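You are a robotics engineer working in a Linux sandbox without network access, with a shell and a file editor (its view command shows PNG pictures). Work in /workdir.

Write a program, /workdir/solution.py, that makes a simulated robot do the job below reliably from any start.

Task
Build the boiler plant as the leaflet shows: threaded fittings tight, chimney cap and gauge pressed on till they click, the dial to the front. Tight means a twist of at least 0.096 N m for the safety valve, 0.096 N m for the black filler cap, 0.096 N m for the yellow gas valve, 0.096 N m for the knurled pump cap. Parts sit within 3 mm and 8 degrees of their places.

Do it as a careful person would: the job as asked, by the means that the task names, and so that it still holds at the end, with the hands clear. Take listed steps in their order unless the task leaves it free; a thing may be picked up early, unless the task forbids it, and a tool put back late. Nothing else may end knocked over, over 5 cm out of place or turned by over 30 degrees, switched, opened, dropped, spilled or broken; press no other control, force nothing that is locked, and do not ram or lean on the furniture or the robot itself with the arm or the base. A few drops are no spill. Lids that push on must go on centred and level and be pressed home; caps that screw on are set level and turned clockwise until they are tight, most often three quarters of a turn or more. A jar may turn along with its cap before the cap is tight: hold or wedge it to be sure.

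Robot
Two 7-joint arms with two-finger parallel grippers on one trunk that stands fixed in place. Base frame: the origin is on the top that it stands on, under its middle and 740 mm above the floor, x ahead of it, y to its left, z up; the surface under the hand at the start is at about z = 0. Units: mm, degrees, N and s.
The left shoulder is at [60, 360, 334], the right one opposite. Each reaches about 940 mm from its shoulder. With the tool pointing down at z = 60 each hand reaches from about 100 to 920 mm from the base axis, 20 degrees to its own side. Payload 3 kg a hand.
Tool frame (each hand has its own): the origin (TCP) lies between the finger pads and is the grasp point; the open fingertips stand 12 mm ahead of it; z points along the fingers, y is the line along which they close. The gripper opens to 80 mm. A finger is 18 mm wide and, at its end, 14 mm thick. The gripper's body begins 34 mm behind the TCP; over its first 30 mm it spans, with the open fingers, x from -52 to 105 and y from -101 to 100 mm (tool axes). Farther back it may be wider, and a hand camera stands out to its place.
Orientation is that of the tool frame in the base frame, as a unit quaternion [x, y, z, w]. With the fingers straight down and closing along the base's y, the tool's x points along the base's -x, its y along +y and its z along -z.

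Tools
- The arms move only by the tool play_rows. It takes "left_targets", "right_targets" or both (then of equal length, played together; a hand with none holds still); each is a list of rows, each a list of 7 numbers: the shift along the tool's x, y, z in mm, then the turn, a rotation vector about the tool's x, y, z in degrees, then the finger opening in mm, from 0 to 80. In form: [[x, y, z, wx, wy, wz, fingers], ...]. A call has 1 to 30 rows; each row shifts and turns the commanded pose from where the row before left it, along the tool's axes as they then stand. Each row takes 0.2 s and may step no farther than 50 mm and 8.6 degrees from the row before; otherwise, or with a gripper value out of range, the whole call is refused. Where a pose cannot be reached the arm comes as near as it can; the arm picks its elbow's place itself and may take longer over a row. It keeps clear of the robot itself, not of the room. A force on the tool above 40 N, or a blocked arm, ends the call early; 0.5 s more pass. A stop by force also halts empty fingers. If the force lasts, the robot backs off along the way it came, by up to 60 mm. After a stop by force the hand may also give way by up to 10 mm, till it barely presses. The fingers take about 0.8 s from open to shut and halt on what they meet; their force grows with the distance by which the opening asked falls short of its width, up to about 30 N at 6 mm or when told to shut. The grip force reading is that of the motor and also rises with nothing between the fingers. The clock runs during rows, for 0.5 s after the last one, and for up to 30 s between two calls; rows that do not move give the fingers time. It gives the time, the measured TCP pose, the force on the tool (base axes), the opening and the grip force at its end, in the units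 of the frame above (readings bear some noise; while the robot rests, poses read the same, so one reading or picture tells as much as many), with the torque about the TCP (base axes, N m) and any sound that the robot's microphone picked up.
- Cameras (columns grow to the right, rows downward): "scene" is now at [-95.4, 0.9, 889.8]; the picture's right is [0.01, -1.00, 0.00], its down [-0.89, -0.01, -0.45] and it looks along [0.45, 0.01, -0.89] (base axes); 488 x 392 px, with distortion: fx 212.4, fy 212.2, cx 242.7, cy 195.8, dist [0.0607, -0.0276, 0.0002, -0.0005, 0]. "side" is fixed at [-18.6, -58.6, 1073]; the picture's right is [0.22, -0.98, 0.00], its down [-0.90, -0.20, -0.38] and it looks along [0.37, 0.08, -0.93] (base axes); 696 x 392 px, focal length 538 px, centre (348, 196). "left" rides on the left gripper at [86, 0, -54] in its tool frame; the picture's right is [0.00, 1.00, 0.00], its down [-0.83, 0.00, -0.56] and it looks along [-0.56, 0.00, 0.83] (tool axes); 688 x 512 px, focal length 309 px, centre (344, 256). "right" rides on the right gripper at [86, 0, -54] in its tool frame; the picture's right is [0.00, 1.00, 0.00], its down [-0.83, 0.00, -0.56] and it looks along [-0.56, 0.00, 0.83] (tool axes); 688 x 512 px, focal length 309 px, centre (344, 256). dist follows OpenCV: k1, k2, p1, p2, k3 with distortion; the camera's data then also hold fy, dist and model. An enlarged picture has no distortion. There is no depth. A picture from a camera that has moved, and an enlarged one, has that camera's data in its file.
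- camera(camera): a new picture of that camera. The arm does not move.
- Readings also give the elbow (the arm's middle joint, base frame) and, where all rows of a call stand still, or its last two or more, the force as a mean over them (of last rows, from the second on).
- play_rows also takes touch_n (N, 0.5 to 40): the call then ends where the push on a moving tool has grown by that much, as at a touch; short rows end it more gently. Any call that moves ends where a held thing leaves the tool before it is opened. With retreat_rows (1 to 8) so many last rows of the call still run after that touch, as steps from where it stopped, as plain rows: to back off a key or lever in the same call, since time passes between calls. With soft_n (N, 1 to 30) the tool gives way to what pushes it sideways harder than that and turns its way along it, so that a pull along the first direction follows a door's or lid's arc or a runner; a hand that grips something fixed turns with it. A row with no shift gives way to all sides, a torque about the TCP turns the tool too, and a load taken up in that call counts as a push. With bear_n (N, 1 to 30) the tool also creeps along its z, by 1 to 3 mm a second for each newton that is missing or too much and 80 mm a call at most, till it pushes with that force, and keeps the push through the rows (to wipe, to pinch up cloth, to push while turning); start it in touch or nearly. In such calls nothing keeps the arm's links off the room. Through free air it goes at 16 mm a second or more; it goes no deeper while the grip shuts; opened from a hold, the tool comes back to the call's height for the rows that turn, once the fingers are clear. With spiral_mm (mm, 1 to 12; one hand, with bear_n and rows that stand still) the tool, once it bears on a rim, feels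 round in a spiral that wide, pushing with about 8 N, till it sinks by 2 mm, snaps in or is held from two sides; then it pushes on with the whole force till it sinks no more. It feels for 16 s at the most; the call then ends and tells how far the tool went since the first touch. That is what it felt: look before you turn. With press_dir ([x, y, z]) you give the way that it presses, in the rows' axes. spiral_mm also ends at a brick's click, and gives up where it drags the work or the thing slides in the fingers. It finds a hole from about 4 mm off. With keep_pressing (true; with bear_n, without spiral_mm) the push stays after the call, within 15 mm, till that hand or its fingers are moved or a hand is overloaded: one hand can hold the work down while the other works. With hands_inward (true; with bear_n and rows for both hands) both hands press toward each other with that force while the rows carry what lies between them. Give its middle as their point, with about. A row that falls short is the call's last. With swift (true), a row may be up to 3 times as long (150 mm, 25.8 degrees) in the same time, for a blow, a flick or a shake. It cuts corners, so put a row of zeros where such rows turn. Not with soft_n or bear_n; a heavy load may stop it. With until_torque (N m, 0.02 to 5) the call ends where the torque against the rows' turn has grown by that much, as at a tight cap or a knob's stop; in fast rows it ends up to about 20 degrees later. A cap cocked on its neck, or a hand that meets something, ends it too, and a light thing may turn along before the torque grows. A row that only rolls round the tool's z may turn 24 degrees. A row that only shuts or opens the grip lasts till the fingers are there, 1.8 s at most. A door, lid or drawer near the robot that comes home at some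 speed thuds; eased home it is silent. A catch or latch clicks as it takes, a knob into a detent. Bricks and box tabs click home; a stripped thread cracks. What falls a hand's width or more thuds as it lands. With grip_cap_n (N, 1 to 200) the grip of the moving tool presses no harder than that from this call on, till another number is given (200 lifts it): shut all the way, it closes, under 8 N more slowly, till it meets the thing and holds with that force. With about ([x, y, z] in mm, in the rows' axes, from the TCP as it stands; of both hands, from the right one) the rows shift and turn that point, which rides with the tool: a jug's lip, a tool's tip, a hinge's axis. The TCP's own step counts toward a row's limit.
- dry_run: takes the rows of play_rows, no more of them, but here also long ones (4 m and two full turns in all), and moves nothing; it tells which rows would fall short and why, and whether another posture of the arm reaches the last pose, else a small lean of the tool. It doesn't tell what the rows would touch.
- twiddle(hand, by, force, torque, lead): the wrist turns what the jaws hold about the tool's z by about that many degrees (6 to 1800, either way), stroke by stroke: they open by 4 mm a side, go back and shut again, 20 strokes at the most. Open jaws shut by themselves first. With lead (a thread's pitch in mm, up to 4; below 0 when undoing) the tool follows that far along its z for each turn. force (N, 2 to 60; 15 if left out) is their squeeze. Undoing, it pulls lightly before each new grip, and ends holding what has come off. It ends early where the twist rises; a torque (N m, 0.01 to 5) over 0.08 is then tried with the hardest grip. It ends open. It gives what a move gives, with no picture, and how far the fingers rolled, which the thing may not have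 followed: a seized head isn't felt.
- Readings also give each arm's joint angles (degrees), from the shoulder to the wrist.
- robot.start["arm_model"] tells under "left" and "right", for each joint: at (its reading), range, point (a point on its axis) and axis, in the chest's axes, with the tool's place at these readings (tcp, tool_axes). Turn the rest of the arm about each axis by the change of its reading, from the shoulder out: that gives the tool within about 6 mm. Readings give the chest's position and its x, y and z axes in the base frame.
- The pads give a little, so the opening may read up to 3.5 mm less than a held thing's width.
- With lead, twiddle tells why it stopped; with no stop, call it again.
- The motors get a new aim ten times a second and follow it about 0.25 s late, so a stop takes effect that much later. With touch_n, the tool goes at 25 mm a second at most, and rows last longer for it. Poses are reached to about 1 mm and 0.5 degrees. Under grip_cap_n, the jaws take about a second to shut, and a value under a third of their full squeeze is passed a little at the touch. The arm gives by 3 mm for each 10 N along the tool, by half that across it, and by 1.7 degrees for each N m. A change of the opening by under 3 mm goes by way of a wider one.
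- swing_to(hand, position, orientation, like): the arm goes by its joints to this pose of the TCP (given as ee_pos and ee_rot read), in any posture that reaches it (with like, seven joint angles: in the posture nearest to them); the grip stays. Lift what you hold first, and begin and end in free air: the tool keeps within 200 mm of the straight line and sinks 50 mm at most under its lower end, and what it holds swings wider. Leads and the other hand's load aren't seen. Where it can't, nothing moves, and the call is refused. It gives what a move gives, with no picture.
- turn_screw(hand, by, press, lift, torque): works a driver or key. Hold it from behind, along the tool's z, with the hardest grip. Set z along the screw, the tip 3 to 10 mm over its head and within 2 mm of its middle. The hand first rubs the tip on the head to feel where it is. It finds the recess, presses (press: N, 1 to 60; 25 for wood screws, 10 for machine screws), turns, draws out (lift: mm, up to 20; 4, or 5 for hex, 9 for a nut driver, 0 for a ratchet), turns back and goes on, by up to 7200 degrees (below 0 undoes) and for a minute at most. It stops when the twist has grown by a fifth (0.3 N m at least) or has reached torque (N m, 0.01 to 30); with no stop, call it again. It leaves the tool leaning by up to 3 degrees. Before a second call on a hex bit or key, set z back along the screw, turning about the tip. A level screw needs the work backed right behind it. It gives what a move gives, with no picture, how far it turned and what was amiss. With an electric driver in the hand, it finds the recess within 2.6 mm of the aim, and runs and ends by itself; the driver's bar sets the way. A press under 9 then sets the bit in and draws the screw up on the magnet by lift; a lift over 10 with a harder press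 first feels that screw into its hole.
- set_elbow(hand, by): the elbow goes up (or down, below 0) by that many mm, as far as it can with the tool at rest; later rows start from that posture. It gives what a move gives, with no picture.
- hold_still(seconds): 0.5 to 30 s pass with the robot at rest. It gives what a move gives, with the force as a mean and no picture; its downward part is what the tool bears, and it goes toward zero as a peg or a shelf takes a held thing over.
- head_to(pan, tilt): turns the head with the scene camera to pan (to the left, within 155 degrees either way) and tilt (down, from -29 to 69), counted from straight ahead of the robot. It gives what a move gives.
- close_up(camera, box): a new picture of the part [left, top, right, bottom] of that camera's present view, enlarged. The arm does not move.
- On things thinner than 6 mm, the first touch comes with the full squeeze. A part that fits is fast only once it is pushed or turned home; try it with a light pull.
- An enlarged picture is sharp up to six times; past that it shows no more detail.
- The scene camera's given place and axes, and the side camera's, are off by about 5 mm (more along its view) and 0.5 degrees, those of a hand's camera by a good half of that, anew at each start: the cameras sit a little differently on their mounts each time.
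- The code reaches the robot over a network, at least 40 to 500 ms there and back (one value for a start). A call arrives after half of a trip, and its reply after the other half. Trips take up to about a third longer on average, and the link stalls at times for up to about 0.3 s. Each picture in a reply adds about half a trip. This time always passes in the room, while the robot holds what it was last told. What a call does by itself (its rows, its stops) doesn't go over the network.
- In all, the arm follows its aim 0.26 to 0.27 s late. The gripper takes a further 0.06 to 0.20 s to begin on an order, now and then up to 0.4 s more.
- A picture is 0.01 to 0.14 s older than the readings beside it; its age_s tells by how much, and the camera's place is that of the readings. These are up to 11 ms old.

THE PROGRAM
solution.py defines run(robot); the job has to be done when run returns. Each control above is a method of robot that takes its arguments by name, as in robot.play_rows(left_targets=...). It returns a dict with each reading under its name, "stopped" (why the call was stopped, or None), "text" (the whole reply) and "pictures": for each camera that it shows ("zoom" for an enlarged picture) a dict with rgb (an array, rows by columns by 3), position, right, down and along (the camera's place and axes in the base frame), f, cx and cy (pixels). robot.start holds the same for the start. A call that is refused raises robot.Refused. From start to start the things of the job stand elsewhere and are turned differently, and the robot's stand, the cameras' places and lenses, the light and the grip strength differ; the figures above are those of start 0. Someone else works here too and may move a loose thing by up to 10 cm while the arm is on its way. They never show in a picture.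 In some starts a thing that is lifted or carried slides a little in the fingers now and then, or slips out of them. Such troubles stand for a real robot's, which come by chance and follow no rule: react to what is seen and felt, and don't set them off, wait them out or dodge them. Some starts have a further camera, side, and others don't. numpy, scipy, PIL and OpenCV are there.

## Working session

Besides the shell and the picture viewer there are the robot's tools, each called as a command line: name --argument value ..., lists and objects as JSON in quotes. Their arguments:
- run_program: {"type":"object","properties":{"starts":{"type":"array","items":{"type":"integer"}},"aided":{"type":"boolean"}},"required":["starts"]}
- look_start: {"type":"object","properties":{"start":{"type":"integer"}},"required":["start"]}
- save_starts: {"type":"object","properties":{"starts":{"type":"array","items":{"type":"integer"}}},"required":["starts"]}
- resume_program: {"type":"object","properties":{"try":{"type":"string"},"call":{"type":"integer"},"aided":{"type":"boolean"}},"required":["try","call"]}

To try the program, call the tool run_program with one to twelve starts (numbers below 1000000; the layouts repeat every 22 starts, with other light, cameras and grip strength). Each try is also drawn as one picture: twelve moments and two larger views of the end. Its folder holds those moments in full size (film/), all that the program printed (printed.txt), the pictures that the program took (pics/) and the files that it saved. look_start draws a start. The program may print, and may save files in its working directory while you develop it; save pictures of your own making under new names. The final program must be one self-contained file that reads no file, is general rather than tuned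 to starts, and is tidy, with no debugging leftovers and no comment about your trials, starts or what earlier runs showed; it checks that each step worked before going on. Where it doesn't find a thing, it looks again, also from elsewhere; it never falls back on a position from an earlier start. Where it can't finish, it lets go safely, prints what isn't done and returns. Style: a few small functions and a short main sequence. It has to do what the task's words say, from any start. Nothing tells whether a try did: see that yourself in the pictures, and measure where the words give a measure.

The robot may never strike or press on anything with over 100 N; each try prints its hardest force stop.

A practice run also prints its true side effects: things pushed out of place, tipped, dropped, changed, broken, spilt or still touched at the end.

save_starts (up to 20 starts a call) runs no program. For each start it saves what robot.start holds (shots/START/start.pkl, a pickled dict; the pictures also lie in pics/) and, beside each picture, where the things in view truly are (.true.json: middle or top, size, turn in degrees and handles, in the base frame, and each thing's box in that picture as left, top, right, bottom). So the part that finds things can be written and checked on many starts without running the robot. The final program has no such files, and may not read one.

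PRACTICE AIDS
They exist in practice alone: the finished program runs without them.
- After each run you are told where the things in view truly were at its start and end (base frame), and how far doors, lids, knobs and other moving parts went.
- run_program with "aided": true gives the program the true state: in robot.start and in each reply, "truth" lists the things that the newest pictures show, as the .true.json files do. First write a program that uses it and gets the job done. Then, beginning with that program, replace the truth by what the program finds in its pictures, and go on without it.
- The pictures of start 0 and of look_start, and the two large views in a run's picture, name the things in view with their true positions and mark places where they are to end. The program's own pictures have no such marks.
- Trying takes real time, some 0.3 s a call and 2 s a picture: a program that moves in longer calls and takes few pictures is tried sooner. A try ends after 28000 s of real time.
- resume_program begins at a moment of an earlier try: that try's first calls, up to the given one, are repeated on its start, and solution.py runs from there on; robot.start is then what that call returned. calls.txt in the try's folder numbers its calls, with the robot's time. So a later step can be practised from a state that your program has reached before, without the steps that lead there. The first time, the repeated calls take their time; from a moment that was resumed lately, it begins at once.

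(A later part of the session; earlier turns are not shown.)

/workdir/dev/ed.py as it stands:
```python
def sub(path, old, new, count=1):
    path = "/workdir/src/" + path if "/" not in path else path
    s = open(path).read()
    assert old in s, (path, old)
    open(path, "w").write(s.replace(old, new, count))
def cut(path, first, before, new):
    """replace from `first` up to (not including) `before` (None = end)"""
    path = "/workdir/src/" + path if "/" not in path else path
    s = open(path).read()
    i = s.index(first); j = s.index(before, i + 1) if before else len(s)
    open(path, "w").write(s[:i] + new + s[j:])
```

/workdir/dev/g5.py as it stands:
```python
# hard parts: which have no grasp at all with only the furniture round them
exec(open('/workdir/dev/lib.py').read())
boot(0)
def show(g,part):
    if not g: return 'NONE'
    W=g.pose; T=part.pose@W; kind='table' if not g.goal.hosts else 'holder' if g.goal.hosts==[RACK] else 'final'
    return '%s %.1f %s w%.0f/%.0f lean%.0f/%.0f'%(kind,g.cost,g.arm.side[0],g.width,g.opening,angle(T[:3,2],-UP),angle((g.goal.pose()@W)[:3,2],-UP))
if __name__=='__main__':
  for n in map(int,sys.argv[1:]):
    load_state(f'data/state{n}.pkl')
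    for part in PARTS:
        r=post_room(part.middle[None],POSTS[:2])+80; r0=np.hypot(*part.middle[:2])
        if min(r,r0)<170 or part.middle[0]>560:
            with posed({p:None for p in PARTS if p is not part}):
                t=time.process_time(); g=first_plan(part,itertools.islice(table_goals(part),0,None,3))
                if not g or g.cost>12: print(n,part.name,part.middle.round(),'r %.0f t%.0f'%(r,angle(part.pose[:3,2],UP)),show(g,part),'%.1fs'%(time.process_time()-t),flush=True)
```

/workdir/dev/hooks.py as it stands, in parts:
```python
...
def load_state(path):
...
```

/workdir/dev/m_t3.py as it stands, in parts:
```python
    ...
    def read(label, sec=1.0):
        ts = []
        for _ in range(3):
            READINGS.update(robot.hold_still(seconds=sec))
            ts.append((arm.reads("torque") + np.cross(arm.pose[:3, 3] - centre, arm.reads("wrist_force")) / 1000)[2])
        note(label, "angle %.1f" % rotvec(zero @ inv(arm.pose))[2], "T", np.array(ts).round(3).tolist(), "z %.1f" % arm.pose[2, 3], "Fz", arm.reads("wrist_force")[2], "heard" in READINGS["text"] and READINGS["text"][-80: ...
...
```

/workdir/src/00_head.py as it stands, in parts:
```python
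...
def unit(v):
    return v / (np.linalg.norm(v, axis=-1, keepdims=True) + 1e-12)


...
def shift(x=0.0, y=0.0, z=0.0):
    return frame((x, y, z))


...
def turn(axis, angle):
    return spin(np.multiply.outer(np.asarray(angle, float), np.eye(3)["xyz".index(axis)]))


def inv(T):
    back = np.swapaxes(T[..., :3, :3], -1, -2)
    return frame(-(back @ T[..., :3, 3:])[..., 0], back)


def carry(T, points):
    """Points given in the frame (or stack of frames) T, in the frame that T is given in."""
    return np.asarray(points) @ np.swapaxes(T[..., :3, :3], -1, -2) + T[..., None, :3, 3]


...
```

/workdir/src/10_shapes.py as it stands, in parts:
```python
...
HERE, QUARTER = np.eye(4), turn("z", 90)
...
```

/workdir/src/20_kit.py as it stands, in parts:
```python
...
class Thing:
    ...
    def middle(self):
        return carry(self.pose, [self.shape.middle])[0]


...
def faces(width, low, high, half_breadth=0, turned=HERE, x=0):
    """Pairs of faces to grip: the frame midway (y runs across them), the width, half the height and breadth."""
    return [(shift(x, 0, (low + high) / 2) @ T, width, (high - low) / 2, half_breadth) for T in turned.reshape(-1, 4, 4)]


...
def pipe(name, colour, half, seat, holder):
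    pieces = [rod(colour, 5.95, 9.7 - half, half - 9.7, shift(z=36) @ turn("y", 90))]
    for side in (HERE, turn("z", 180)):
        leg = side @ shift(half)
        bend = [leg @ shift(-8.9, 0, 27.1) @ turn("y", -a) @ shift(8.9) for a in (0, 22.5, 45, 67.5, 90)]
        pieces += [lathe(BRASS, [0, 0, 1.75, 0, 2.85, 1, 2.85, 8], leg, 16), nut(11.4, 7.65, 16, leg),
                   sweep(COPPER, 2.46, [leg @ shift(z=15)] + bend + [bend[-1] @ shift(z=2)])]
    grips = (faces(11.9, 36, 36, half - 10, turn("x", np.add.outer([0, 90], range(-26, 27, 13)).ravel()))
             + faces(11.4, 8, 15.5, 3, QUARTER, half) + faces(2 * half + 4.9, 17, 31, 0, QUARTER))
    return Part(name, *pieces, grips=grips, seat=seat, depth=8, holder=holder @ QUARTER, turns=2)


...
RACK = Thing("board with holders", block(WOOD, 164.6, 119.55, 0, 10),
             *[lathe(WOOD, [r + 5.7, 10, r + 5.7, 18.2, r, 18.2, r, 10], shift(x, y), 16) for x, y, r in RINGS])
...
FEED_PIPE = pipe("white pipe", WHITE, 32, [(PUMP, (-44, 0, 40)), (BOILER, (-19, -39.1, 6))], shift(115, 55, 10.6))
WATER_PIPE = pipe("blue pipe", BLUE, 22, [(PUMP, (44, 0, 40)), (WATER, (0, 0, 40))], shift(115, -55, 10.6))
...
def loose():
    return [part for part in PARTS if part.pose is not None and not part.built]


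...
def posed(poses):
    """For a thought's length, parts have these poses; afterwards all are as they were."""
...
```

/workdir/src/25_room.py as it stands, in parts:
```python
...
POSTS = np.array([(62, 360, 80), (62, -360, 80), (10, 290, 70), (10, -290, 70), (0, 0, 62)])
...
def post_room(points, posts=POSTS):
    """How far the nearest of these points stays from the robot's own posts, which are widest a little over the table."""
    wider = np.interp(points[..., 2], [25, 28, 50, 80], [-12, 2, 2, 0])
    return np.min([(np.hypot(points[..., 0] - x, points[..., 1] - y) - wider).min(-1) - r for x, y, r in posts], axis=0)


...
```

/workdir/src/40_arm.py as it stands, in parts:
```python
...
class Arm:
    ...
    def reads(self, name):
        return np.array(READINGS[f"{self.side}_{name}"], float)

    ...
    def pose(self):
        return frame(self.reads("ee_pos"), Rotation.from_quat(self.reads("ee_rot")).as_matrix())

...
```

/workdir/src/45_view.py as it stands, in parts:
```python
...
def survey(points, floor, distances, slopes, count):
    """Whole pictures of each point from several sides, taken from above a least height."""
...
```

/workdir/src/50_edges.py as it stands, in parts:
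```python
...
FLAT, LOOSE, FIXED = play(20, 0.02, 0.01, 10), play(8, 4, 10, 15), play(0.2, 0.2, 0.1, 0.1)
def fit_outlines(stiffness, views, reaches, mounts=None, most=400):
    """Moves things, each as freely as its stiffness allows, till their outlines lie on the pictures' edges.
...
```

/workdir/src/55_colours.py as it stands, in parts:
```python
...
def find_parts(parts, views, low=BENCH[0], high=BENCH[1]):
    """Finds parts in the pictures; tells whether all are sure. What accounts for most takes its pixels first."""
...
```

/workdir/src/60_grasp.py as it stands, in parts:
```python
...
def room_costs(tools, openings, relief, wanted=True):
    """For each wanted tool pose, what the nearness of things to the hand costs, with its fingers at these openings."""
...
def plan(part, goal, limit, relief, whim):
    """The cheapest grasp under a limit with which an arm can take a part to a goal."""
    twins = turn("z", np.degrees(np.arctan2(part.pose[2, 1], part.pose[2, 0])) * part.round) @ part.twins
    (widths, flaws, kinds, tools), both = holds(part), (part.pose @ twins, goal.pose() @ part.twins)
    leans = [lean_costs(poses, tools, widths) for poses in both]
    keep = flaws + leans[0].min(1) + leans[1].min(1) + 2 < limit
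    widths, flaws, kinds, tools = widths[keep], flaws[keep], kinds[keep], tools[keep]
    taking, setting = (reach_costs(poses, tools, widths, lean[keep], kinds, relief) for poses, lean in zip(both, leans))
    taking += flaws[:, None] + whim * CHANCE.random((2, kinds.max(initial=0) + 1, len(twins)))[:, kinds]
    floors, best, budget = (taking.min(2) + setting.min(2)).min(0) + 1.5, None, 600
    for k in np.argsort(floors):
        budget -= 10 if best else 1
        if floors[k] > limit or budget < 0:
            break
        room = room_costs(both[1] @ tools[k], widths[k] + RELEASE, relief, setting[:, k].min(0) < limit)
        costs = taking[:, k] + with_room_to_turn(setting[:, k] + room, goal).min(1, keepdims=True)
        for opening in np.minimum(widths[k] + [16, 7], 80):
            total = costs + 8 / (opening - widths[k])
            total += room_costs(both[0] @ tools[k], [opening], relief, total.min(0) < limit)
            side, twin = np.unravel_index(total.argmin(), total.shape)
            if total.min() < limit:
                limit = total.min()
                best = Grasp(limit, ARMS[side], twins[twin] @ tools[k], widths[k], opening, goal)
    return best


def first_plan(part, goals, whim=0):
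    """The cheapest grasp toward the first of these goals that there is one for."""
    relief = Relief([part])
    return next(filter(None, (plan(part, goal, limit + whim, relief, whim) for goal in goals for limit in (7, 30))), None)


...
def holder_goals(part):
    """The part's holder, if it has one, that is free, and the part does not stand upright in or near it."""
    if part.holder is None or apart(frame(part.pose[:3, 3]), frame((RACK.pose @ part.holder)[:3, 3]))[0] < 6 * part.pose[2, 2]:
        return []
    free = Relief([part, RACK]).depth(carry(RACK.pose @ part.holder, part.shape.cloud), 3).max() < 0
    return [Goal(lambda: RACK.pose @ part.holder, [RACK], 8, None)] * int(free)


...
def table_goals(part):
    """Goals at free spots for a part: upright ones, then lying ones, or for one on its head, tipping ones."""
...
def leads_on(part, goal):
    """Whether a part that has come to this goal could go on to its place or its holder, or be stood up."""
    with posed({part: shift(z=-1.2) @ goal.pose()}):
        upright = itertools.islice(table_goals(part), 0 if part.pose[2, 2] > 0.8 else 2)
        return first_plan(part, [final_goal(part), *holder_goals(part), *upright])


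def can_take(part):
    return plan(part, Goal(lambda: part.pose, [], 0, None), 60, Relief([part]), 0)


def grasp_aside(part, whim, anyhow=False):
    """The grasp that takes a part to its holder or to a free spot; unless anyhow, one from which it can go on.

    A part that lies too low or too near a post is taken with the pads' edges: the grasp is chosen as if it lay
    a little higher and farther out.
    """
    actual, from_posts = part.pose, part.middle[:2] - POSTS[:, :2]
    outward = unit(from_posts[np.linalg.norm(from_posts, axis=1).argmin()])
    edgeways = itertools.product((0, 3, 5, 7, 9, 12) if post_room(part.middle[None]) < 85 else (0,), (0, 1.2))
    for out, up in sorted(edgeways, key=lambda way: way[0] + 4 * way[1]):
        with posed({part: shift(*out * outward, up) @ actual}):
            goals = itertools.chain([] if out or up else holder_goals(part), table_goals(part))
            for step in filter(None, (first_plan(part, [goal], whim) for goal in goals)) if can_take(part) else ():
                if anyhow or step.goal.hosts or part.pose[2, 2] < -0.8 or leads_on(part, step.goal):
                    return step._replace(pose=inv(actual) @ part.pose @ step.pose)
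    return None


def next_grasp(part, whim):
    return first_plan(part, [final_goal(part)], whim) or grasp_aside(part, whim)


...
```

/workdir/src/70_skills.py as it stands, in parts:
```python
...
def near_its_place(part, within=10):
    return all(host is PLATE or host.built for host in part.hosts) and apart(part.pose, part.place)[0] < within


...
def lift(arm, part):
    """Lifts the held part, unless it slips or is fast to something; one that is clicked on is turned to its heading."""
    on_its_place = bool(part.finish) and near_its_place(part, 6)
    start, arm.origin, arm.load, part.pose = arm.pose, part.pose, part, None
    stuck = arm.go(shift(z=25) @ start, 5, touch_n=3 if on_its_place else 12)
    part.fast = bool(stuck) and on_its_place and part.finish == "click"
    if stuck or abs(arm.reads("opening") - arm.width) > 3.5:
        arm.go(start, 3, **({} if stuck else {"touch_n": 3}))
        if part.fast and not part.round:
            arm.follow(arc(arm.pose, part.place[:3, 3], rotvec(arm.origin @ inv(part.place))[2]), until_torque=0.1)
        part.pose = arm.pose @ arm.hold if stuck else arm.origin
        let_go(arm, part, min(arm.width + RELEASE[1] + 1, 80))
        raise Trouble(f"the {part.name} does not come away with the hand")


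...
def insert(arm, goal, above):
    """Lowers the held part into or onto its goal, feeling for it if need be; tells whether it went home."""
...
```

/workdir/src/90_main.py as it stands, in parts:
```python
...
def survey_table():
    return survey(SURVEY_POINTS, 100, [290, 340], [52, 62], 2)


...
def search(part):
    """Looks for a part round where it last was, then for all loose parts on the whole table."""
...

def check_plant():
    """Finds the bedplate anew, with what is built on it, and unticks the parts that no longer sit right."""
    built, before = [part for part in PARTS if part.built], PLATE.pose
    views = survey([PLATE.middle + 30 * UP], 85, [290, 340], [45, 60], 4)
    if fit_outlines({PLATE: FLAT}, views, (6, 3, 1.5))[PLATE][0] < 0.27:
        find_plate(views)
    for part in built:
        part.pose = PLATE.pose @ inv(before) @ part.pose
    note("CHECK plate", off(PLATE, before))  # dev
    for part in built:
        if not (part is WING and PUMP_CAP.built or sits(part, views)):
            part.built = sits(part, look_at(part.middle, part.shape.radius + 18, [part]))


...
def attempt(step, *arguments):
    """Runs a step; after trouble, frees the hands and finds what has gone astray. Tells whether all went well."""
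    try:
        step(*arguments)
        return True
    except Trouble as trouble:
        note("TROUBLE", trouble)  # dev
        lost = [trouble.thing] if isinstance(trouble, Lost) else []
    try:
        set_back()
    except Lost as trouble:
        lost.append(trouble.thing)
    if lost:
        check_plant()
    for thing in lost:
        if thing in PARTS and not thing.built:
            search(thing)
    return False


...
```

```bash
cd /workdir; for s in 10 32; do grep -v "play\|view\|travel\|guess\|choose" runs/036_start$s/log.txt | sed -n '/ROUND 0/,$p' | cut -c1-200 | head -50; done
```

```text
[ 127 cpu  30 t 113.6] ROUND 0
[ 148 cpu  31 t 153.5] inspect blue pipe 0.47 0.40 [ 193. -334.    6.] tilt 92 d[ 0.07 -0.51  0.87] tilt 1.1 yaw -0.4
[ 153 cpu  35 t 153.5] NOGRASP blue pipe [ 193. -334.    6.]
[ 153 cpu  35 t 153.5] TROUBLE the blue pipe cannot be moved aside
[ 158 cpu  40 t 153.5] BLOCKERS ['white pipe']
[ 171 cpu  41 t 170.9]   flip [210, -9]
[ 171 cpu  41 t 170.9] inspect white pipe 0.58 0.11 [ 182. -263.   21.] tilt 0 d[ 0.41 -0.04 -0.08] tilt 0.2 yaw -0.0
[ 174 cpu  43 t 170.9] PLAN white pipe 6.97 left 68.90 80.00 [-0.    0.09 30.49] lean 15 ['board with holders']
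[ 191 cpu  44 t 192.9] hover white pipe 0.57 262.00 d[1.36 0.79 0.35] tilt 0.0 yaw 0.1
[ 197 cpu  44 t 199.5] gripped white pipe 68.1 68.90 0.16 -0.20 0.03 25.0
[ 225 cpu  44 t 217.0] sight white pipe 0.46 331 2 1 [-1.27 -0.16  0.51] [0.69 0.62 0.01] | 0.33 d[-0.16  0.5   0.21] tilt 0.1 yaw -0.1
[ 230 cpu  44 t 220.0] sight white pipe 0.48 306 2 1 [0.05 0.03 0.25] [-0.11 -0.57 -0.18] | 0.38 d[-0.02 -0.19  0.07] tilt 0.2 yaw 0.1
[ 243 cpu  44 t 231.8] lowered white pipe [0.3  0.22 0.64]
[ 247 cpu  44 t 235.0] ROUND 1
[ 265 cpu  45 t 254.8]   flip [152, -26]
[ 265 cpu  45 t 254.8] inspect blue pipe 0.47 0.40 [ 192. -334.    6.] tilt 92 d[0.09 0.04 0.12] tilt 0.2 yaw 0.1
[ 268 cpu  48 t 254.8] PLAN blue pipe 15.66 left 11.90 27.90 [-11.56  11.19  33.44] lean 25 []
[ 284 cpu  48 t 273.4] hover blue pipe 0.54 244.00 d[0.28 0.75 1.27] tilt 0.2 yaw 0.0
[ 289 cpu  48 t 279.0] TROUBLE the hand met something on its way to the blue pipe
[ 293 cpu  51 t 279.0] BLOCKERS ['chimney cap']
[ 311 cpu  52 t 302.8]   flip [131, 21]
[ 311 cpu  53 t 302.8] inspect chimney cap 0.64 0.76 [ 272. -364.   16.] tilt 0 d[-1.11  0.52 -1.05] tilt 2.1 yaw 0.6
[ 314 cpu  55 t 302.8] PLAN chimney cap 10.62 left 30.60 46.60 [ 0.71 -0.26 20.1 ] lean 5 []
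[ 322 cpu  55 t 311.1] DRY left 19 0 [ 273. -365.   29.] (row 16: meet the other arm; 34.0 mm and 1.0 degrees; another posture of the arm reaches the last pose)
[ 323 cpu  55 t 311.1] DRY left 18 70 [ 273. -365.   29.] (row 15: meet the other arm; 22.0 mm and 0.0 degrees; another posture of the arm reaches the last pose)
[ 324 cpu  55 t 311.1] DRY left 17 150 [ 273. -365.   29.] (row 14: meet the other arm; 23.0 mm and 0.0 degrees; another posture of the arm reaches the last pose)
[ 327 cpu  57 t 311.1] PLAN chimney cap 10.62 left 30.60 46.60 [ 0.75 -0.07 20.1 ] lean 5 []
[ 330 cpu  57 t 311.1] DRY left 20 0 [ 273. -365.   29.] (row 17: meet the other arm; 11.0 mm and 2.0 degrees; another posture of the arm reaches the last pose)
[ 331 cpu  57 t 311.1] DRY left 20 70 [ 273. -365.   29.] (row 17: meet the other arm; 23.0 mm and 0.0 degrees; another posture of the arm reaches the last pose)
[ 332 cpu  57 t 311.1] DRY left 22 150 [ 273. -365.   29.] (row 19: meet the other arm; 22.0 mm and 0.0 degrees; another posture of the arm reaches the last pose)
[ 335 cpu  59 t 311.1] PLAN chimney cap 10.70 left 30.60 46.60 [ 0.26  0.71 20.1 ] lean 5 []
[ 337 cpu  59 t 311.1] DRY left 19 0 [ 273. -364.   29.] (row 16: meet the other arm; 11.0 mm and 1.0 degrees; another posture of the arm reaches the last pose)
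[ 337 cpu  59 t 311.1] DRY left 18 70 [ 273. -364.   29.] (row 15: meet the other arm; 11.0 mm and 0.0 degrees; another posture of the arm reaches the last pose)
[ 338 cpu  59 t 311.1] DRY left 18 150 [ 273. -364.   29.] (row 15: meet the other arm; 11.0 mm and 0.0 degrees; another posture of the arm reaches the last pose)
[ 340 cpu  61 t 311.1] PLAN chimney cap 10.90 left 30.60 46.60 [ 0.68  0.31 20.1 ] lean 5 []
[ 342 cpu  61 t 311.1] DRY left 18 0 [ 273. -364.   29.] (row 15: meet the other arm; 10.0 mm and 0.0 degrees; another posture of the arm reaches the last pose)
[ 343 cpu  61 t 311.1] DRY left 18 70 [ 273. -364.   29.] (row 15: meet the other arm; 22.0 mm and 0.0 degrees; another posture of the arm reaches the last pose)
[ 344 cpu  61 t 311.1] DRY left 17 150 [ 273. -364.   29.] (row 14: meet the other arm; 34.0 mm and 0.0 degrees; another posture of the arm reaches the last pose)
[ 346 cpu  63 t 311.1] PLAN chimney cap 12.51 left 30.60 46.60 [-0.48  0.58 20.1 ] lean 5 []
[ 348 cpu  63 t 311.1] DRY left 22 0 [ 272. -364.   29.] (row 19: meet the other arm; 11.0 mm and 1.0 degrees; another posture of the arm reaches the last pose)
[ 349 cpu  63 t 311.1] DRY left 23 70 [ 272. -364.   29.] (row 20: meet the other arm; 11.0 mm and 0.0 degrees; another posture of the arm reaches the last pose)
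[ 350 cpu  63 t 311.1] DRY left 25 150 [ 272. -364.   29.] (row 22: meet the other arm; 11.0 mm and 0.0 degrees; another posture of the arm reaches the last pose)
[ 352 cpu  65 t 311.1] PLAN chimney cap 12.42 left 30.60 46.60 [-0.26  0.57 18.7 ] lean 5 []
[ 354 cpu  65 t 311.1] DRY left 19 0 [ 272. -364.   28.] (row 16: meet the other arm; 10.0 mm and 0.0 degrees; another posture of the arm reaches the last pose)
[ 355 cpu  65 t 311.1] DRY left 18 70 [ 272. -364.   28.] (row 15: meet the other arm; 11.0 mm and 0.0 degrees; another posture of the arm reaches the last pose)
[ 356 cpu  65 t 311.1] DRY left 18 150 [ 272. -364.   28.] (row 15: meet the other arm; 11.0 mm and 0.0 degrees; another posture of the arm reaches the last pose)
[ 359 cpu  67 t 311.1] PLAN chimney cap 12.94 left 30.60 46.60 [ 0.1   0.05 20.25] lean 10 []
[ 370 cpu  68 t 338.8] hover chimney cap 0.50 148.00 d[-1.09  1.09  0.92] tilt 0.1 yaw -0.0
[ 372 cpu  68 t 343.9] gripped chimney cap 28.2 30.60 -0.24 -0.71 -0.39 25.6
[ 382 cpu  68 t 354.6] ROUND 2
[ 128 cpu  30 t 117.1] ROUND 0
[ 149 cpu  30 t 158.2] inspect blue pipe 0.43 0.40 [ 191. -333.    6.] tilt 92 d[ 0.14 -0.08 -0.13] tilt 1.6 yaw -0.6
[ 152 cpu  33 t 158.2] NOGRASP blue pipe [ 191. -333.    6.]
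[ 152 cpu  33 t 158.2] TROUBLE the blue pipe cannot be moved aside
[ 156 cpu  37 t 158.2] BLOCKERS ['white pipe']
[ 168 cpu  38 t 173.1]   flip [188, -18]
[ 168 cpu  38 t 173.1] inspect white pipe 0.53 0.13 [ 180. -262.   21.] tilt 0 d[-0.06 -0.2   0.09] tilt 0.4 yaw -0.2
[ 171 cpu  41 t 173.1] PLAN white pipe 7.33 left 68.90 80.00 [-0.    0.09 30.49] lean 15 ['board with holders']
[ 188 cpu  41 t 195.4] hover white pipe 0.58 265.00 d[-0.71 -1.12  0.65] tilt 0.2 yaw 0.2
[ 193 cpu  41 t 202.2] gripped white pipe 68.1 68.90 -1.09 -0.79 0.38 26.4
[ 221 cpu  41 t 220.4] sight white pipe 0.49 328 2 1 [ 0.63 -0.83 -0.25] [-0.3  -0.07 -0.05] | 0.32 d[ 0.07 -0.38  0.31] tilt 0.1 yaw -0.1
[ 227 cpu  42 t 223.8] sight white pipe 0.48 300 2 1 [-0.23  0.31 -0.19] [-0.09 -0.15 -0.05] | 0.36 d[ 0.16 -0.19  0.27] tilt 0.3 yaw 0.1
[ 240 cpu  42 t 235.2] lowered white pipe [-0.05  0.48  0.5 ]
[ 243 cpu  42 t 238.4] ROUND 1
[ 263 cpu  42 t 257.9]   flip [131, -39]
[ 263 cpu  42 t 257.9] inspect blue pipe 0.43 0.40 [ 191. -333.    6.] tilt 92 d[0.06 0.25 0.12] tilt 0.1 yaw 0.1
[ 265 cpu  45 t 257.9] PLAN blue pipe 15.20 left 11.90 27.90 [-13.32  11.13  32.48] lean 25 []
[ 282 cpu  45 t 276.2] hover blue pipe 0.59 178.00 d[ 0.07  0.42 -1.16] tilt 0.2 yaw 0.2
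[ 289 cpu  45 t 282.4] gripped blue pipe 10.6 11.90 1.19 -0.56 1.15 25.8
[ 315 cpu  46 t 306.0]   flip [163, -35]
[ 315 cpu  46 t 306.0] inspect blue pipe 0.47 0.81 [229. -77.   7.] tilt 92 d[-0.9  -6.66 -4.5 ] tilt 4.0 yaw 0.2
```

```bash
cd /workdir; grep -v "view\|travel\|guess\|choose\|DRY" runs/036_start10/log.txt | sed -n '/ROUND 1/,$p' | grep -v "play.*[0-9]  *\[.*w [0-9.]* $" | cut -c1-230 | head -90
```

```text
[ 247 cpu  44 t 235.0] ROUND 1
[ 265 cpu  45 t 254.8]   flip [152, -26]
[ 265 cpu  45 t 254.8] inspect blue pipe 0.47 0.40 [ 192. -334.    6.] tilt 92 d[0.09 0.04 0.12] tilt 0.2 yaw 0.1
[ 268 cpu  48 t 254.8] PLAN blue pipe 15.66 left 11.90 27.90 [-11.56  11.19  33.44] lean 25 []
[ 284 cpu  48 t 273.4] hover blue pipe 0.54 244.00 d[0.28 0.75 1.27] tilt 0.2 yaw 0.0
[ 287 cpu  48 t 277.6]   play l 6 {'touch_n': 5} [ 194.2 -313.9   24.8] F [-0.4  0.3 -0.1] T [ 0.01  0.   -0.02] w 27.7 row 5: touch; 
[ 289 cpu  48 t 279.0] TROUBLE the hand met something on its way to the blue pipe
[ 293 cpu  51 t 279.0] BLOCKERS ['chimney cap']
[ 311 cpu  52 t 302.8]   flip [131, 21]
[ 311 cpu  53 t 302.8] inspect chimney cap 0.64 0.76 [ 272. -364.   16.] tilt 0 d[-1.11  0.52 -1.05] tilt 2.1 yaw 0.6
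[ 314 cpu  55 t 302.8] PLAN chimney cap 10.62 left 30.60 46.60 [ 0.71 -0.26 20.1 ] lean 5 []
[ 327 cpu  57 t 311.1] PLAN chimney cap 10.62 left 30.60 46.60 [ 0.75 -0.07 20.1 ] lean 5 []
[ 335 cpu  59 t 311.1] PLAN chimney cap 10.70 left 30.60 46.60 [ 0.26  0.71 20.1 ] lean 5 []
[ 340 cpu  61 t 311.1] PLAN chimney cap 10.90 left 30.60 46.60 [ 0.68  0.31 20.1 ] lean 5 []
[ 346 cpu  63 t 311.1] PLAN chimney cap 12.51 left 30.60 46.60 [-0.48  0.58 20.1 ] lean 5 []
[ 352 cpu  65 t 311.1] PLAN chimney cap 12.42 left 30.60 46.60 [-0.26  0.57 18.7 ] lean 5 []
[ 359 cpu  67 t 311.1] PLAN chimney cap 12.94 left 30.60 46.60 [ 0.1   0.05 20.25] lean 10 []
[ 370 cpu  68 t 338.8] hover chimney cap 0.50 148.00 d[-1.09  1.09  0.92] tilt 0.1 yaw -0.0
[ 372 cpu  68 t 342.7]   play l 5 {'touch_n': 5} [ 272.3 -364.5   28.6] F [ 0.4  0.5 -0.4] T [-0.02  0.03  0.  ] w 46.3 
[ 372 cpu  68 t 343.9] gripped chimney cap 28.2 30.60 -0.24 -0.71 -0.39 25.6
[ 375 cpu  68 t 346.3]   play l 8 {'touch_n': 12} [ 272.4 -364.3   53.7] F [ 0.6  0.4 -0.4] T [0.01 0.   0.  ] w 28.2 
[ 380 cpu  68 t 351.9]   play l 11 {'touch_n': 3} [ 305.5 -357.6   28.7] F [ 0.3 -0.8  0.9] T [ 0.03 -0.01  0.01] w 28.2 row 11: touch; 
[ 382 cpu  68 t 354.6] ROUND 2
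[ 395 cpu  69 t 371.4]   flip [140, -40]
[ 395 cpu  69 t 371.4] inspect blue pipe 0.41 0.70 [ 192. -333.    6.] tilt 92 d[ 0.46 -0.09 -0.03] tilt 1.6 yaw 0.2
[ 398 cpu  71 t 371.4] PLAN blue pipe 16.95 left 11.90 18.90 [-11.62  11.19  33.55] lean 25 []
[ 413 cpu  71 t 389.2] hover blue pipe 0.55 239.00 d[0.23 0.59 0.81] tilt 0.3 yaw -0.1
[ 415 cpu  72 t 393.5]   play l 6 {'touch_n': 5} [ 194.7 -314.5   24.5] F [-0.2 -0.1  0.6] T [-0.03  0.    0.  ] w 19.2 row 5: touch; 
[ 417 cpu  72 t 394.8] TROUBLE the hand met something on its way to the blue pipe
[ 421 cpu  76 t 394.8] BLOCKERS ['chimney cap']
[ 439 cpu  76 t 418.9]   flip [120, 29]
[ 439 cpu  76 t 418.9] inspect chimney cap 0.62 0.47 [ 306. -357.   17.] tilt 0 d[0.55 0.66 0.66] tilt 0.2 yaw -7.5
[ 440 cpu  77 t 418.9] PLAN chimney cap 12.05 left 30.60 46.60 [-4.3  -2.49 19.74] lean 5 []
[ 451 cpu  79 t 429.5] PLAN chimney cap 14.21 left 30.60 46.60 [ 2.34  2.35 17.05] lean 5 []
[ 458 cpu  79 t 441.0] hover chimney cap 0.51 154.00 d[-0.88  0.81  0.39] tilt 0.1 yaw 0.0
[ 460 cpu  79 t 445.0]   play l 5 {'touch_n': 5} [ 308.3 -354.    27.2] F [-0.2  1.2  0.3] T [ 0.01 -0.01  0.  ] w 47.0 
[ 462 cpu  79 t 446.4] gripped chimney cap 27.9 30.60 0.39 -0.35 0.64 24.7
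[ 464 cpu  79 t 448.9]   play l 8 {'touch_n': 12} [ 308.5 -353.6   51.6] F [-0.5  1.  -0.5] T [-0.02  0.    0.04] w 27.9 
[ 474 cpu  79 t 458.6]   play l 12 {'touch_n': 3} [ 259.5 -226.    27.2] F [ 0.7 -0.2  0.5] T [0.01 0.01 0.  ] w 27.9 row 12: touch; 
[ 476 cpu  79 t 461.7] ROUND 3
[ 490 cpu  80 t 481.1]   flip [148, -30]
[ 490 cpu  80 t 481.1] inspect blue pipe 0.46 0.40 [ 193. -333.    6.] tilt 92 d[-0.27 -0.45 -0.51] tilt 1.0 yaw -0.0
[ 493 cpu  83 t 481.1] PLAN blue pipe 18.91 left 11.90 18.90 [-14.31  10.52  31.83] lean 20 []
[ 504 cpu  83 t 498.5] hover blue pipe 0.56 182.00 d[0.58 0.67 1.61] tilt 0.3 yaw 0.1
[ 506 cpu  83 t 502.4]   play l 5 {'touch_n': 5} [ 198.5 -313.7   26.6] F [-1.2 -1.1  1.5] T [ 0.01 -0.01  0.  ] w 19.1 row 4: touch; 
[ 507 cpu  83 t 503.9] TROUBLE the hand met something on its way to the blue pipe
[ 511 cpu  86 t 503.9] BLOCKERS ['filler cap']
[ 526 cpu  87 t 525.5]   flip [82, 49]
[ 526 cpu  87 t 525.5] inspect filler cap 0.50 0.91 [ 248. -252.   21.] tilt 0 d[-0.9   0.47 -0.14] tilt 1.3 yaw 3.4
[ 529 cpu  90 t 525.5] PLAN filler cap 8.10 left 19.30 35.30 [ 0.06  0.41 18.1 ] lean 5 []
[ 542 cpu  90 t 542.9] hover filler cap 0.54 124.00 d[-0.75  0.65  0.54] tilt 0.0 yaw 0.0
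[ 544 cpu  90 t 547.5]   play l 7 {'touch_n': 5} [ 247.5 -250.9   28. ] F [-0.4  0.2 -0.5] T [0.01 0.02 0.05] w 35.8 
[ 546 cpu  90 t 548.9] gripped filler cap 19.0 19.30 -0.78 0.11 -0.75 24.7
[ 551 cpu  90 t 551.3]   play l 8 {'touch_n': 12} [ 247.1 -250.6   52.8] F [ 1.5  0.3 -4.7] T [-0.08  0.07 -0.15] w 19.0 
[ 566 cpu  90 t 560.3]   play l 12 {'touch_n': 3} [ 302.9 -356.7   27.3] F [ 0.1 -0.2 -0.2] T [-0.02 -0.01 -0.02] w 18.1 row 11: touch; 
[ 569 cpu  90 t 563.5] ROUND 4
[ 586 cpu  91 t 586.6]   flip [148, -28]
[ 586 cpu  91 t 586.6] inspect blue pipe 0.46 0.48 [ 192. -332.    6.] tilt 92 d[-0.28 -0.01  0.77] tilt 1.2 yaw 0.1
[ 588 cpu  93 t 586.6] PLAN blue pipe 17.12 left 11.90 18.90 [-14.42  10.54  32.06] lean 20 []
[ 600 cpu  94 t 603.4] hover blue pipe 0.55 185.00 d[0.53 0.57 1.36] tilt 0.2 yaw 0.1
[ 603 cpu  94 t 607.4]   play l 5 {'touch_n': 5} [ 197.6 -311.3   26.6] F [-0.8 -0.7  1.5] T [ 0.   -0.03  0.03] w 19.2 row 4: touch; 
[ 604 cpu  94 t 608.8] TROUBLE the hand met something on its way to the blue pipe
[ 607 cpu  97 t 608.8] BLOCKERS ['filler cap']
[ 625 cpu  97 t 631.5]   flip [123, 71]
[ 625 cpu  98 t 631.5] inspect filler cap 0.63 0.85 [ 305. -356.   20.] tilt 0 d[ 0.54 -0.58 -0.41] tilt 0.2 yaw -95.2
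[ 627 cpu  99 t 631.5] PLAN filler cap 9.87 left 19.30 35.30 [-0.    0.   21.56] lean 0 ['board with holders']
[ 640 cpu 100 t 650.7] hover filler cap 0.51 130.00 d[-0.42  0.79  0.32] tilt 0.2 yaw -0.0
[ 642 cpu 100 t 655.0]   play l 5 {'touch_n': 5} [ 305.1 -355.7   31.2] F [ 0.  -0.3  0. ] T [-0.01  0.02  0.  ] w 35.1 
[ 643 cpu 100 t 656.4] gripped filler cap 17.9 19.30 0.67 -0.31 0.05 25.1
[ 646 cpu 100 t 658.8]   play l 8 {'touch_n': 12} [ 304.4 -355.6   57.1] F [1.  0.2 0.2] T [0.   0.03 0.  ] w 17.9 
[ 654 cpu 100 t 666.3]   play l 5 {'touch_n': 4} [ 247.7 -253.    53.6] F [-0.2  0.7 -0.1] T [-0.01 -0.01 -0.02] w 17.9 
[ 664 cpu 100 t 673.3] sight filler cap 0.42 226 2 9 [-0.68 -0.45  0.54] [ 0.02  1.07 -0.01] | 0.02 d[0.29 0.07 0.01] tilt 0.0 yaw -0.1
[ 670 cpu 100 t 681.5] TROUBLE the board with holders is not where it was
[ 680 cpu 101 t 691.6]   play l 14 {'touch_n': 3} [ 305.  -357.    31.2] F [-0.8 -0.5 -0.8] T [0.01 0.03 0.01] w 17.9 row 13: touch; 
[ 704 cpu 101 t 717.0] CHECK plate d[-0.32 -0.56  0.  ] tilt 0.0 yaw -0.0
[ 716 cpu 102 t 732.4]   flip [124, 73]
[ 716 cpu 102 t 732.4] inspect filler cap 0.64 0.88 [ 305. -357.   20.] tilt 0 d[-0.09  0.41  0.72] tilt 0.8 yaw -0.1
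[ 718 cpu 104 t 732.4] PLAN filler cap 10.42 left 19.30 35.30 [-0.    0.   21.56] lean 0 ['board with holders']
[ 730 cpu 104 t 750.6] hover filler cap 0.00 130.00 d[-0.05 -0.24  0.  ] tilt 0.0 yaw -0.0
[ 730 cpu 104 t 750.6] TROUBLE the filler cap is not where it was
[ 751 cpu 105 t 773.7] CHECK plate d[0.12 0.22 0.  ] tilt 0.0 yaw -0.0
[ 778 cpu 106 t 804.2] SEARCHED filler cap [ 305. -357.    0.] [ 304. -279.   19.] 0.52 0.61
[ 788 cpu 107 t 814.6]   flip [140, 66]
[ 788 cpu 107 t 814.6] inspect filler cap 0.61 0.41 [ 304. -279.   19.] tilt 90 d[ 0.11 -0.22  0.2 ] tilt 1.2 yaw 1.1
[ 788 cpu 108 t 814.6] PLAN filler cap 25.06 left 19.30 35.30 [-6.76 -0.31 22.25] lean 25 []
[ 800 cpu 108 t 831.7] hover filler cap 0.52 129.00 d[-0.53  1.31 -0.  ] tilt 0.1 yaw -0.0
[ 803 cpu 108 t 836.1]   play l 6 {'touch_n': 5} [ 304.9 -266.7   27. ] F [ 0.1 -0.4 -0.3] T [0.03 0.01 0.02] w 34.8 
[ 805 cpu 108 t 837.3] gripped filler cap 17.6 19.30 0.56 -0.61 0.72 25.2
[ 807 cpu 108 t 839.7]   play l 8 {'touch_n': 12} [ 304.7 -267.4   51.1] F [-0.5  0.2 -0.6] T [0.02 0.01 0.  ] w 17.6 
[ 816 cpu 108 t 849.4]   play l 12 {'touch_n': 3} [ 268.5 -171.1   31.6] F [-0.5  0.7  0. ] T [-0.03  0.01  0.04] w 17.6 row 11: touch; 
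```

```bash
cd /workdir; cat > tmp/lifts.py <<'EOF'
import re,glob,collections,numpy as np
D=collections.defaultdict(list); W=collections.defaultdict(list)
for f in sorted(glob.glob('runs/02[4-9]_start*/log.txt')+glob.glob('runs/03*_start*/log.txt')):
    L=open(f).read().splitlines(); plan=None
    for i,l in enumerate(L):
        if ' PLAN ' in l: plan=l
        m=re.search(r'gripped (.*?) ([\d.]+) ([\d.]+) ',l)
        if m and i+1<len(L) and 'touch_n' in L[i+1]:
            F=re.search(r'F \[(.*?)\]',L[i+1]); F=[float(x) for x in F.group(1).split()]
            D[m.group(1)].append((F[2],f.split('/')[1]))
            if m.group(1) in('filler cap','gas valve','wing valve','safety valve','pump ram'): W[m.group(1)].append((float(m.group(2)),re.search(r'\[([^\[]*)\] lean (\d+)',plan).groups()))
for k,v in D.items():
    a=np.array([x[0] for x in v]); print(k,len(a),'med %.1f min %.1f max %.1f'%(np.median(a),a.min(),a.max()),[x for x in v if x[0]<np.median(a)-1.8])
for k,v in W.items(): print(k,[(w,p[0].split()[-1],p[1]) for w,p in v][:30])
EOF
python3 tmp/lifts.py
```

```text
gas valve 24 med -0.2 min -1.1 max 0.6 []
yellow pipe 21 med -0.3 min -1.0 max 0.7 []
white pipe 30 med -0.2 min -1.2 max 0.7 []
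left saddle 34 med -1.4 min -4.3 max 0.2 [(-4.3, '031_start37')]
right saddle 28 med -1.1 min -2.3 max -0.3 []
burner 28 med -1.4 min -2.4 max 0.0 []
boiler 24 med -5.2 min -6.3 max -4.1 []
pump 26 med -3.6 min -4.6 max -2.7 []
water tank 25 med -1.4 min -1.9 max -0.4 []
gas tank 26 med -1.8 min -2.7 max -1.0 []
wing valve 36 med 0.0 min -1.3 max 0.9 []
dome 15 med -0.5 min -1.2 max 0.3 []
pump cap 23 med -0.5 min -1.6 max 0.4 []
safety valve 20 med -0.8 min -1.6 max 0.6 []
pump ram 12 med 0.0 min -1.2 max 0.7 []
blue pipe 23 med 0.1 min -1.0 max 0.9 []
filler cap 14 med -0.3 min -4.7 max 1.0 [(-4.7, '036_start10')]
chimney 11 med -0.3 min -1.2 max 0.4 []
gauge 15 med -0.5 min -0.9 max 0.7 []
chimney cap 13 med -0.4 min -0.8 max 0.6 []
gas valve [(21.7, '27.16', '0'), (21.6, '25.61', '0'), (22.0, '27.16', '0'), (21.9, '27.16', '0'), (22.0, '28.7', '0'), (21.7, '27.13', '10'), (21.9, '27.16', '0'), (21.5, '27.16', '0'), (22.0, '27.16', '0'), (21.7, '27.15', '5'), (21.6, '25.61', '5'), (21.7, '27.16', '0'), (21.7, '27.16', '0'), (21.8, '27.16', '0'), (21.7, '27.16', '0'), (21.8, '24.82', '15'), (21.9, '27.15', '5'), (21.7, '27.16', '0'), (21.6, '27.15', '5'), (21.9, '28.7', '0'), (21.8, '25.61', '10'), (21.9, '27.16', '0'), (21.8, '25.61', '0'), (22.0, '27.11', '15')]
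wing valve [(11.3, '22.49', '20'), (11.3, '21.79', '15'), (11.3, '20.78', '5'), (11.4, '22.07', '5'), (11.3, '22.07', '5'), (11.1, '21.83', '10'), (11.4, '22.37', '10'), (11.2, '22.07', '5'), (11.5, '24.23', '45'), (11.2, '22.07', '5'), (11.3, '0.93', '40'), (10.9, '14.82', '1'), (11.5, '18.14', '54'), (11.4, '22.07', '5'), (11.1, '24.29', '25'), (11.0, '22.37', '10'), (10.9, '17.18', '4'), (11.2, '19.53', '49'), (11.5, '22.07', '5'), (11.4, '22.07', '5'), (11.3, '21.83', '10'), (11.8, '23.43', '20'), (11.5, '22.07', '5'), (11.1, '21.83', '10'), (11.3, '20.51', '5'), (11.0, '22.07', '5'), (10.9, '22.2', '5'), (11.4, '22.07', '5'), (11.3, '22.37', '10'), (11.3, '21.83', '10')]
safety valve [(13.2, '33.29', '0'), (13.1, '33.29', '0'), (13.0, '33.29', '5'), (13.2, '32.', '2'), (13.0, '33.29', '5'), (13.1, '35.', '0'), (12.9, '33.29', '5'), (13.1, '35.44', '25'), (12.8, '33.27', '10'), (12.9, '33.27', '10'), (12.9, '33.29', '0'), (13.1, '33.29', '0'), (13.2, '33.29', '0'), (13.0, '33.29', '0'), (13.1, '33.29', '0'), (12.8, '33.29', '0'), (13.2, '34.12', '26'), (13.2, '33.27', '10'), (12.9, '33.29', '0'), (12.8, '33.17', '25')]
pump ram [(14.8, '39.54', '5'), (14.8, '44.67', '0'), (14.9, '44.67', '0'), (14.8, '44.67', '0'), (15.1, '44.67', '0'), (14.8, '44.67', '0'), (15.1, '44.64', '5'), (14.5, '47.6', '60'), (15.0, '44.67', '0'), (14.9, '42.52', '25'), (15.1, '44.67', '0'), (14.7, '44.67', '0')]
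filler cap [(18.0, '19.84', '0'), (17.6, '19.17', '15'), (17.8, '19.84', '0'), (17.7, '23.42', '10'), (17.6, '22.25', '26'), (18.0, '19.84', '0'), (17.8, '20.06', '15'), (17.9, '19.84', '0'), (17.7, '20.85', '40'), (17.8, '20.06', '15'), (17.8, '20.04', '10'), (19.0, '18.1', '5'), (17.9, '21.56', '0'), (17.6, '22.25', '25')]
```

```bash
cd /workdir; export OMP_NUM_THREADS=1 OPENBLAS_NUM_THREADS=1; grep -B8 -A8 "\-4.3\]" runs/031_start37/log.txt | grep -v view | cut -c1-200 | head -30; python3 - <<'EOF'
import sys; sys.path.insert(0,'dev')
from ed import *
sub('60_grasp.py','''room_costs(both[0] @ tools[k], [opening], relief,''','''room_costs(both[0] @ tools[k], [opening, widths[k]], relief,''')
sub('20_kit.py','''faces(2 * half + 4.9, 17, 31, 0, QUARTER))''','''faces(2 * half + 4.9, 17, 31, 0, QUARTER)
             + faces(41, 21, 21, 2, turn("x", 90), half - 4.5))''')
cut('60_grasp.py','def grasp_aside','def next_grasp','''def straddles(part, grasp):
    """Whether the open fingers pass on either side of a part."""
    x, y, z = carry(inv(grasp.pose), part.shape.cloud).T
    return not ((abs(x) < 9.5) & (z < 12.5) & (abs(abs(y) - grasp.opening / 2 - 7) < 8.5)).any()


def grasps_aside(part, whim, anyhow, holder):
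    """Grasps that take a part to its holder or to a free spot; unless anyhow, those from which it can go on."""
    for goal in itertools.chain(holder_goals(part) if holder else [], table_goals(part)) if can_take(part) else []:
        grasp = first_plan(part, [goal], whim)
        if grasp and (anyhow or goal.hosts or part.pose[2, 2] < -0.8 or leads_on(part, goal)):
            yield grasp


def grasp_aside(part, whim, anyhow=False):
    """The first grasp aside. A part that lies too low or too near a post is taken with the pads' edges:
    the grasp is chosen as if it lay a little higher and farther out.
    """
    actual, from_posts = part.pose, part.middle[:2] - POSTS[:, :2]
    outward = unit(from_posts[np.linalg.norm(from_posts, axis=1).argmin()])
    offsets = itertools.product((0, 3, 5, 7, 9, 12) if post_room(part.middle[None]) < 85 else (0,), (0, 1.2))
    for out, up in sorted(offsets, key=lambda offset: offset[0] + 4 * offset[1]):
        with posed({part: shift(*out * outward, up) @ actual}):
            for grasp in itertools.islice(grasps_aside(part, whim, anyhow, not out + up), 3):
                grasp = grasp._replace(pose=inv(actual) @ part.pose @ grasp.pose)
                if not out + up or straddles(part, grasp):
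                    return grasp
    return None


''')
sub('70_skills.py','''    if stuck or abs(arm.reads("opening") - arm.width) > 3.5:''','''    heavy = arm.reads("wrist_force")[2] < -2.7 - part.shape.radius / 20
    if stuck or heavy or abs(arm.reads("opening") - arm.width) > 3.5:''')
sub('70_skills.py','''"""Lifts the held part, unless it slips or is fast to something; one that is clicked on is turned to its heading."""''','''"""Lifts the held part, unless it slips or is fast to something; one that is clicked on is turned to the front."""''')
sub('90_main.py','''def check_plant():''','''def check_rack():
    """Finds the board with the holders anew, and the loose parts with it."""
    views = survey([RACK.middle], 100, [340, 420], [52, 62], 4)
    fit_outlines({RACK: FLAT}, views, (25, 12, 6, 3))
    find_parts([part for part in loose() if not near_its_place(part)], views + survey_table())


def check_plant():''')
sub('90_main.py','''    if lost:
        check_plant()
''','''    if RACK in lost:
        check_rack()
    elif lost:
        check_plant()
''')
EOF
cat > tmp/p1.py <<'EOF'
exec(open('/workdir/dev/g5.py').read().split("if __name__")[0])
for path in ('runs/034_start32/states/1362.pkl','data/state10.pkl'):
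  for dx,dz in ((0,0),(1,0),(-1,0),(0,-.5),(0,.7),(-2,0),(-4,0)):
    part=WATER_PIPE; load_state(path); t=time.process_time()
    if 'data' in path: FEED_PIPE.pose=None
    part.pose=shift(dx,0,dz)@part.pose
    g=grasp_aside(part,0)
    print(dx,dz,show(g,part),g and g.pose[:3,3].round(1),'%.1f'%(time.process_time()-t))
EOF
python3 tmp/p1.py
```

```text
[1626 cpu  18 t1131.8]   play l 26  [425.1  74.7  68.6] F [-0.8 -0.3  0.6] T [ 0.01 -0.02 -0.03] w 75.1 
[1626 cpu  18 t1131.8] travel left 0.75 0.40 [  5.  21.  35. 144.  67.   9.  61.]
[1628 cpu  18 t1131.8] hover left saddle 0.30 8.00 d[ 0.12 -0.11  0.01] tilt 0.0 yaw -0.5
[1629 cpu  18 t1133.8]   play l 4  [425.2  71.1  63.1] F [ 0.1  0.4 -0.7] T [-0.01  0.01  0.  ] w 75.1 
[1632 cpu  18 t1136.1]   play l 8 {'touch_n': 5} [424.4  59.7  39.3] F [ 0.5 -0.1  0.3] T [-0.02 -0.01 -0.05] w 75.1 
[1637 cpu  18 t1138.1]   play l 1  [424.2  59.7  39.4] F [ 0.  -0.2  0.3] T [-0.03  0.09 -0.06] w 59.4 
[1637 cpu  18 t1138.1] gripped left saddle 59.4 59.50 -0.57 -0.59 -0.66 24.3
[1643 cpu  18 t1140.4]   play l 8 {'touch_n': 12} [424.5  60.   64.4] F [-0.5 -1.8 -4.3] T [ 0.12 -0.01  0.  ] w 59.4 
[1662 cpu  18 t1147.3]   play l 46  [544.8 285.6  73.9] F [0.8 1.3 1. ] T [ 0.04  0.12 -0.05] w 59.8 
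[1671 cpu  18 t1151.2]   play l 46  [553.4 376.8  53.2] F [ 0.1 -0.2 -1.5] T [0.01 0.   0.01] w 59.8 
[1671 cpu  18 t1151.2] travel left 0.75 0.27 [  27.   34.  -39.  143.  -53.  -28. -127.]
[1676 cpu  18 t1153.7]   play l 11 {'touch_n': 3} [555.2 377.4  33.9] F [ 1.  -1.5  0.2] T [-0.07  0.03  0.01] w 59.8 row 9: touch; 
[1678 cpu  18 t1154.8]   play l 1  [555.2 377.4  33.9] F [-0.5  0.8  0.4] T [-0.01  0.01  0.02] w 65.5 
[1680 cpu  18 t1156.7]   play l 6  [540.5 376.8  64.8] F [-0.3  0.4  0.2] T [-0.03 -0.02 -0.01] w 65.5 
[1689 cpu  19 t1163.7]   play l 32  [381.7 585.5 347.1] F [0.4 0.  0.1] T [-0.02 -0.01  0.02] w 65.5 
[1691 cpu  19 t1164.8]   play l 32  [368.7 579.2 359.9] F [-0.5 -1.   0.4] T [-0.01 -0.01  0.01] w 65.5 
0 0 NONE None 9.6
1 0 NONE None 8.9
-1 0 NONE None 5.2
0 -0.5 NONE None 1.8
0 0.7 NONE None 7.0
-2 0 NONE None 3.5
-4 0 NONE None 1.8
0 0 NONE None 28.1
1 0 NONE None 30.9
-1 0 NONE None 26.3
0 -0.5 NONE None 21.7
0 0.7 NONE None 32.5
-2 0 NONE None 25.6
-4 0 NONE None 17.5
```

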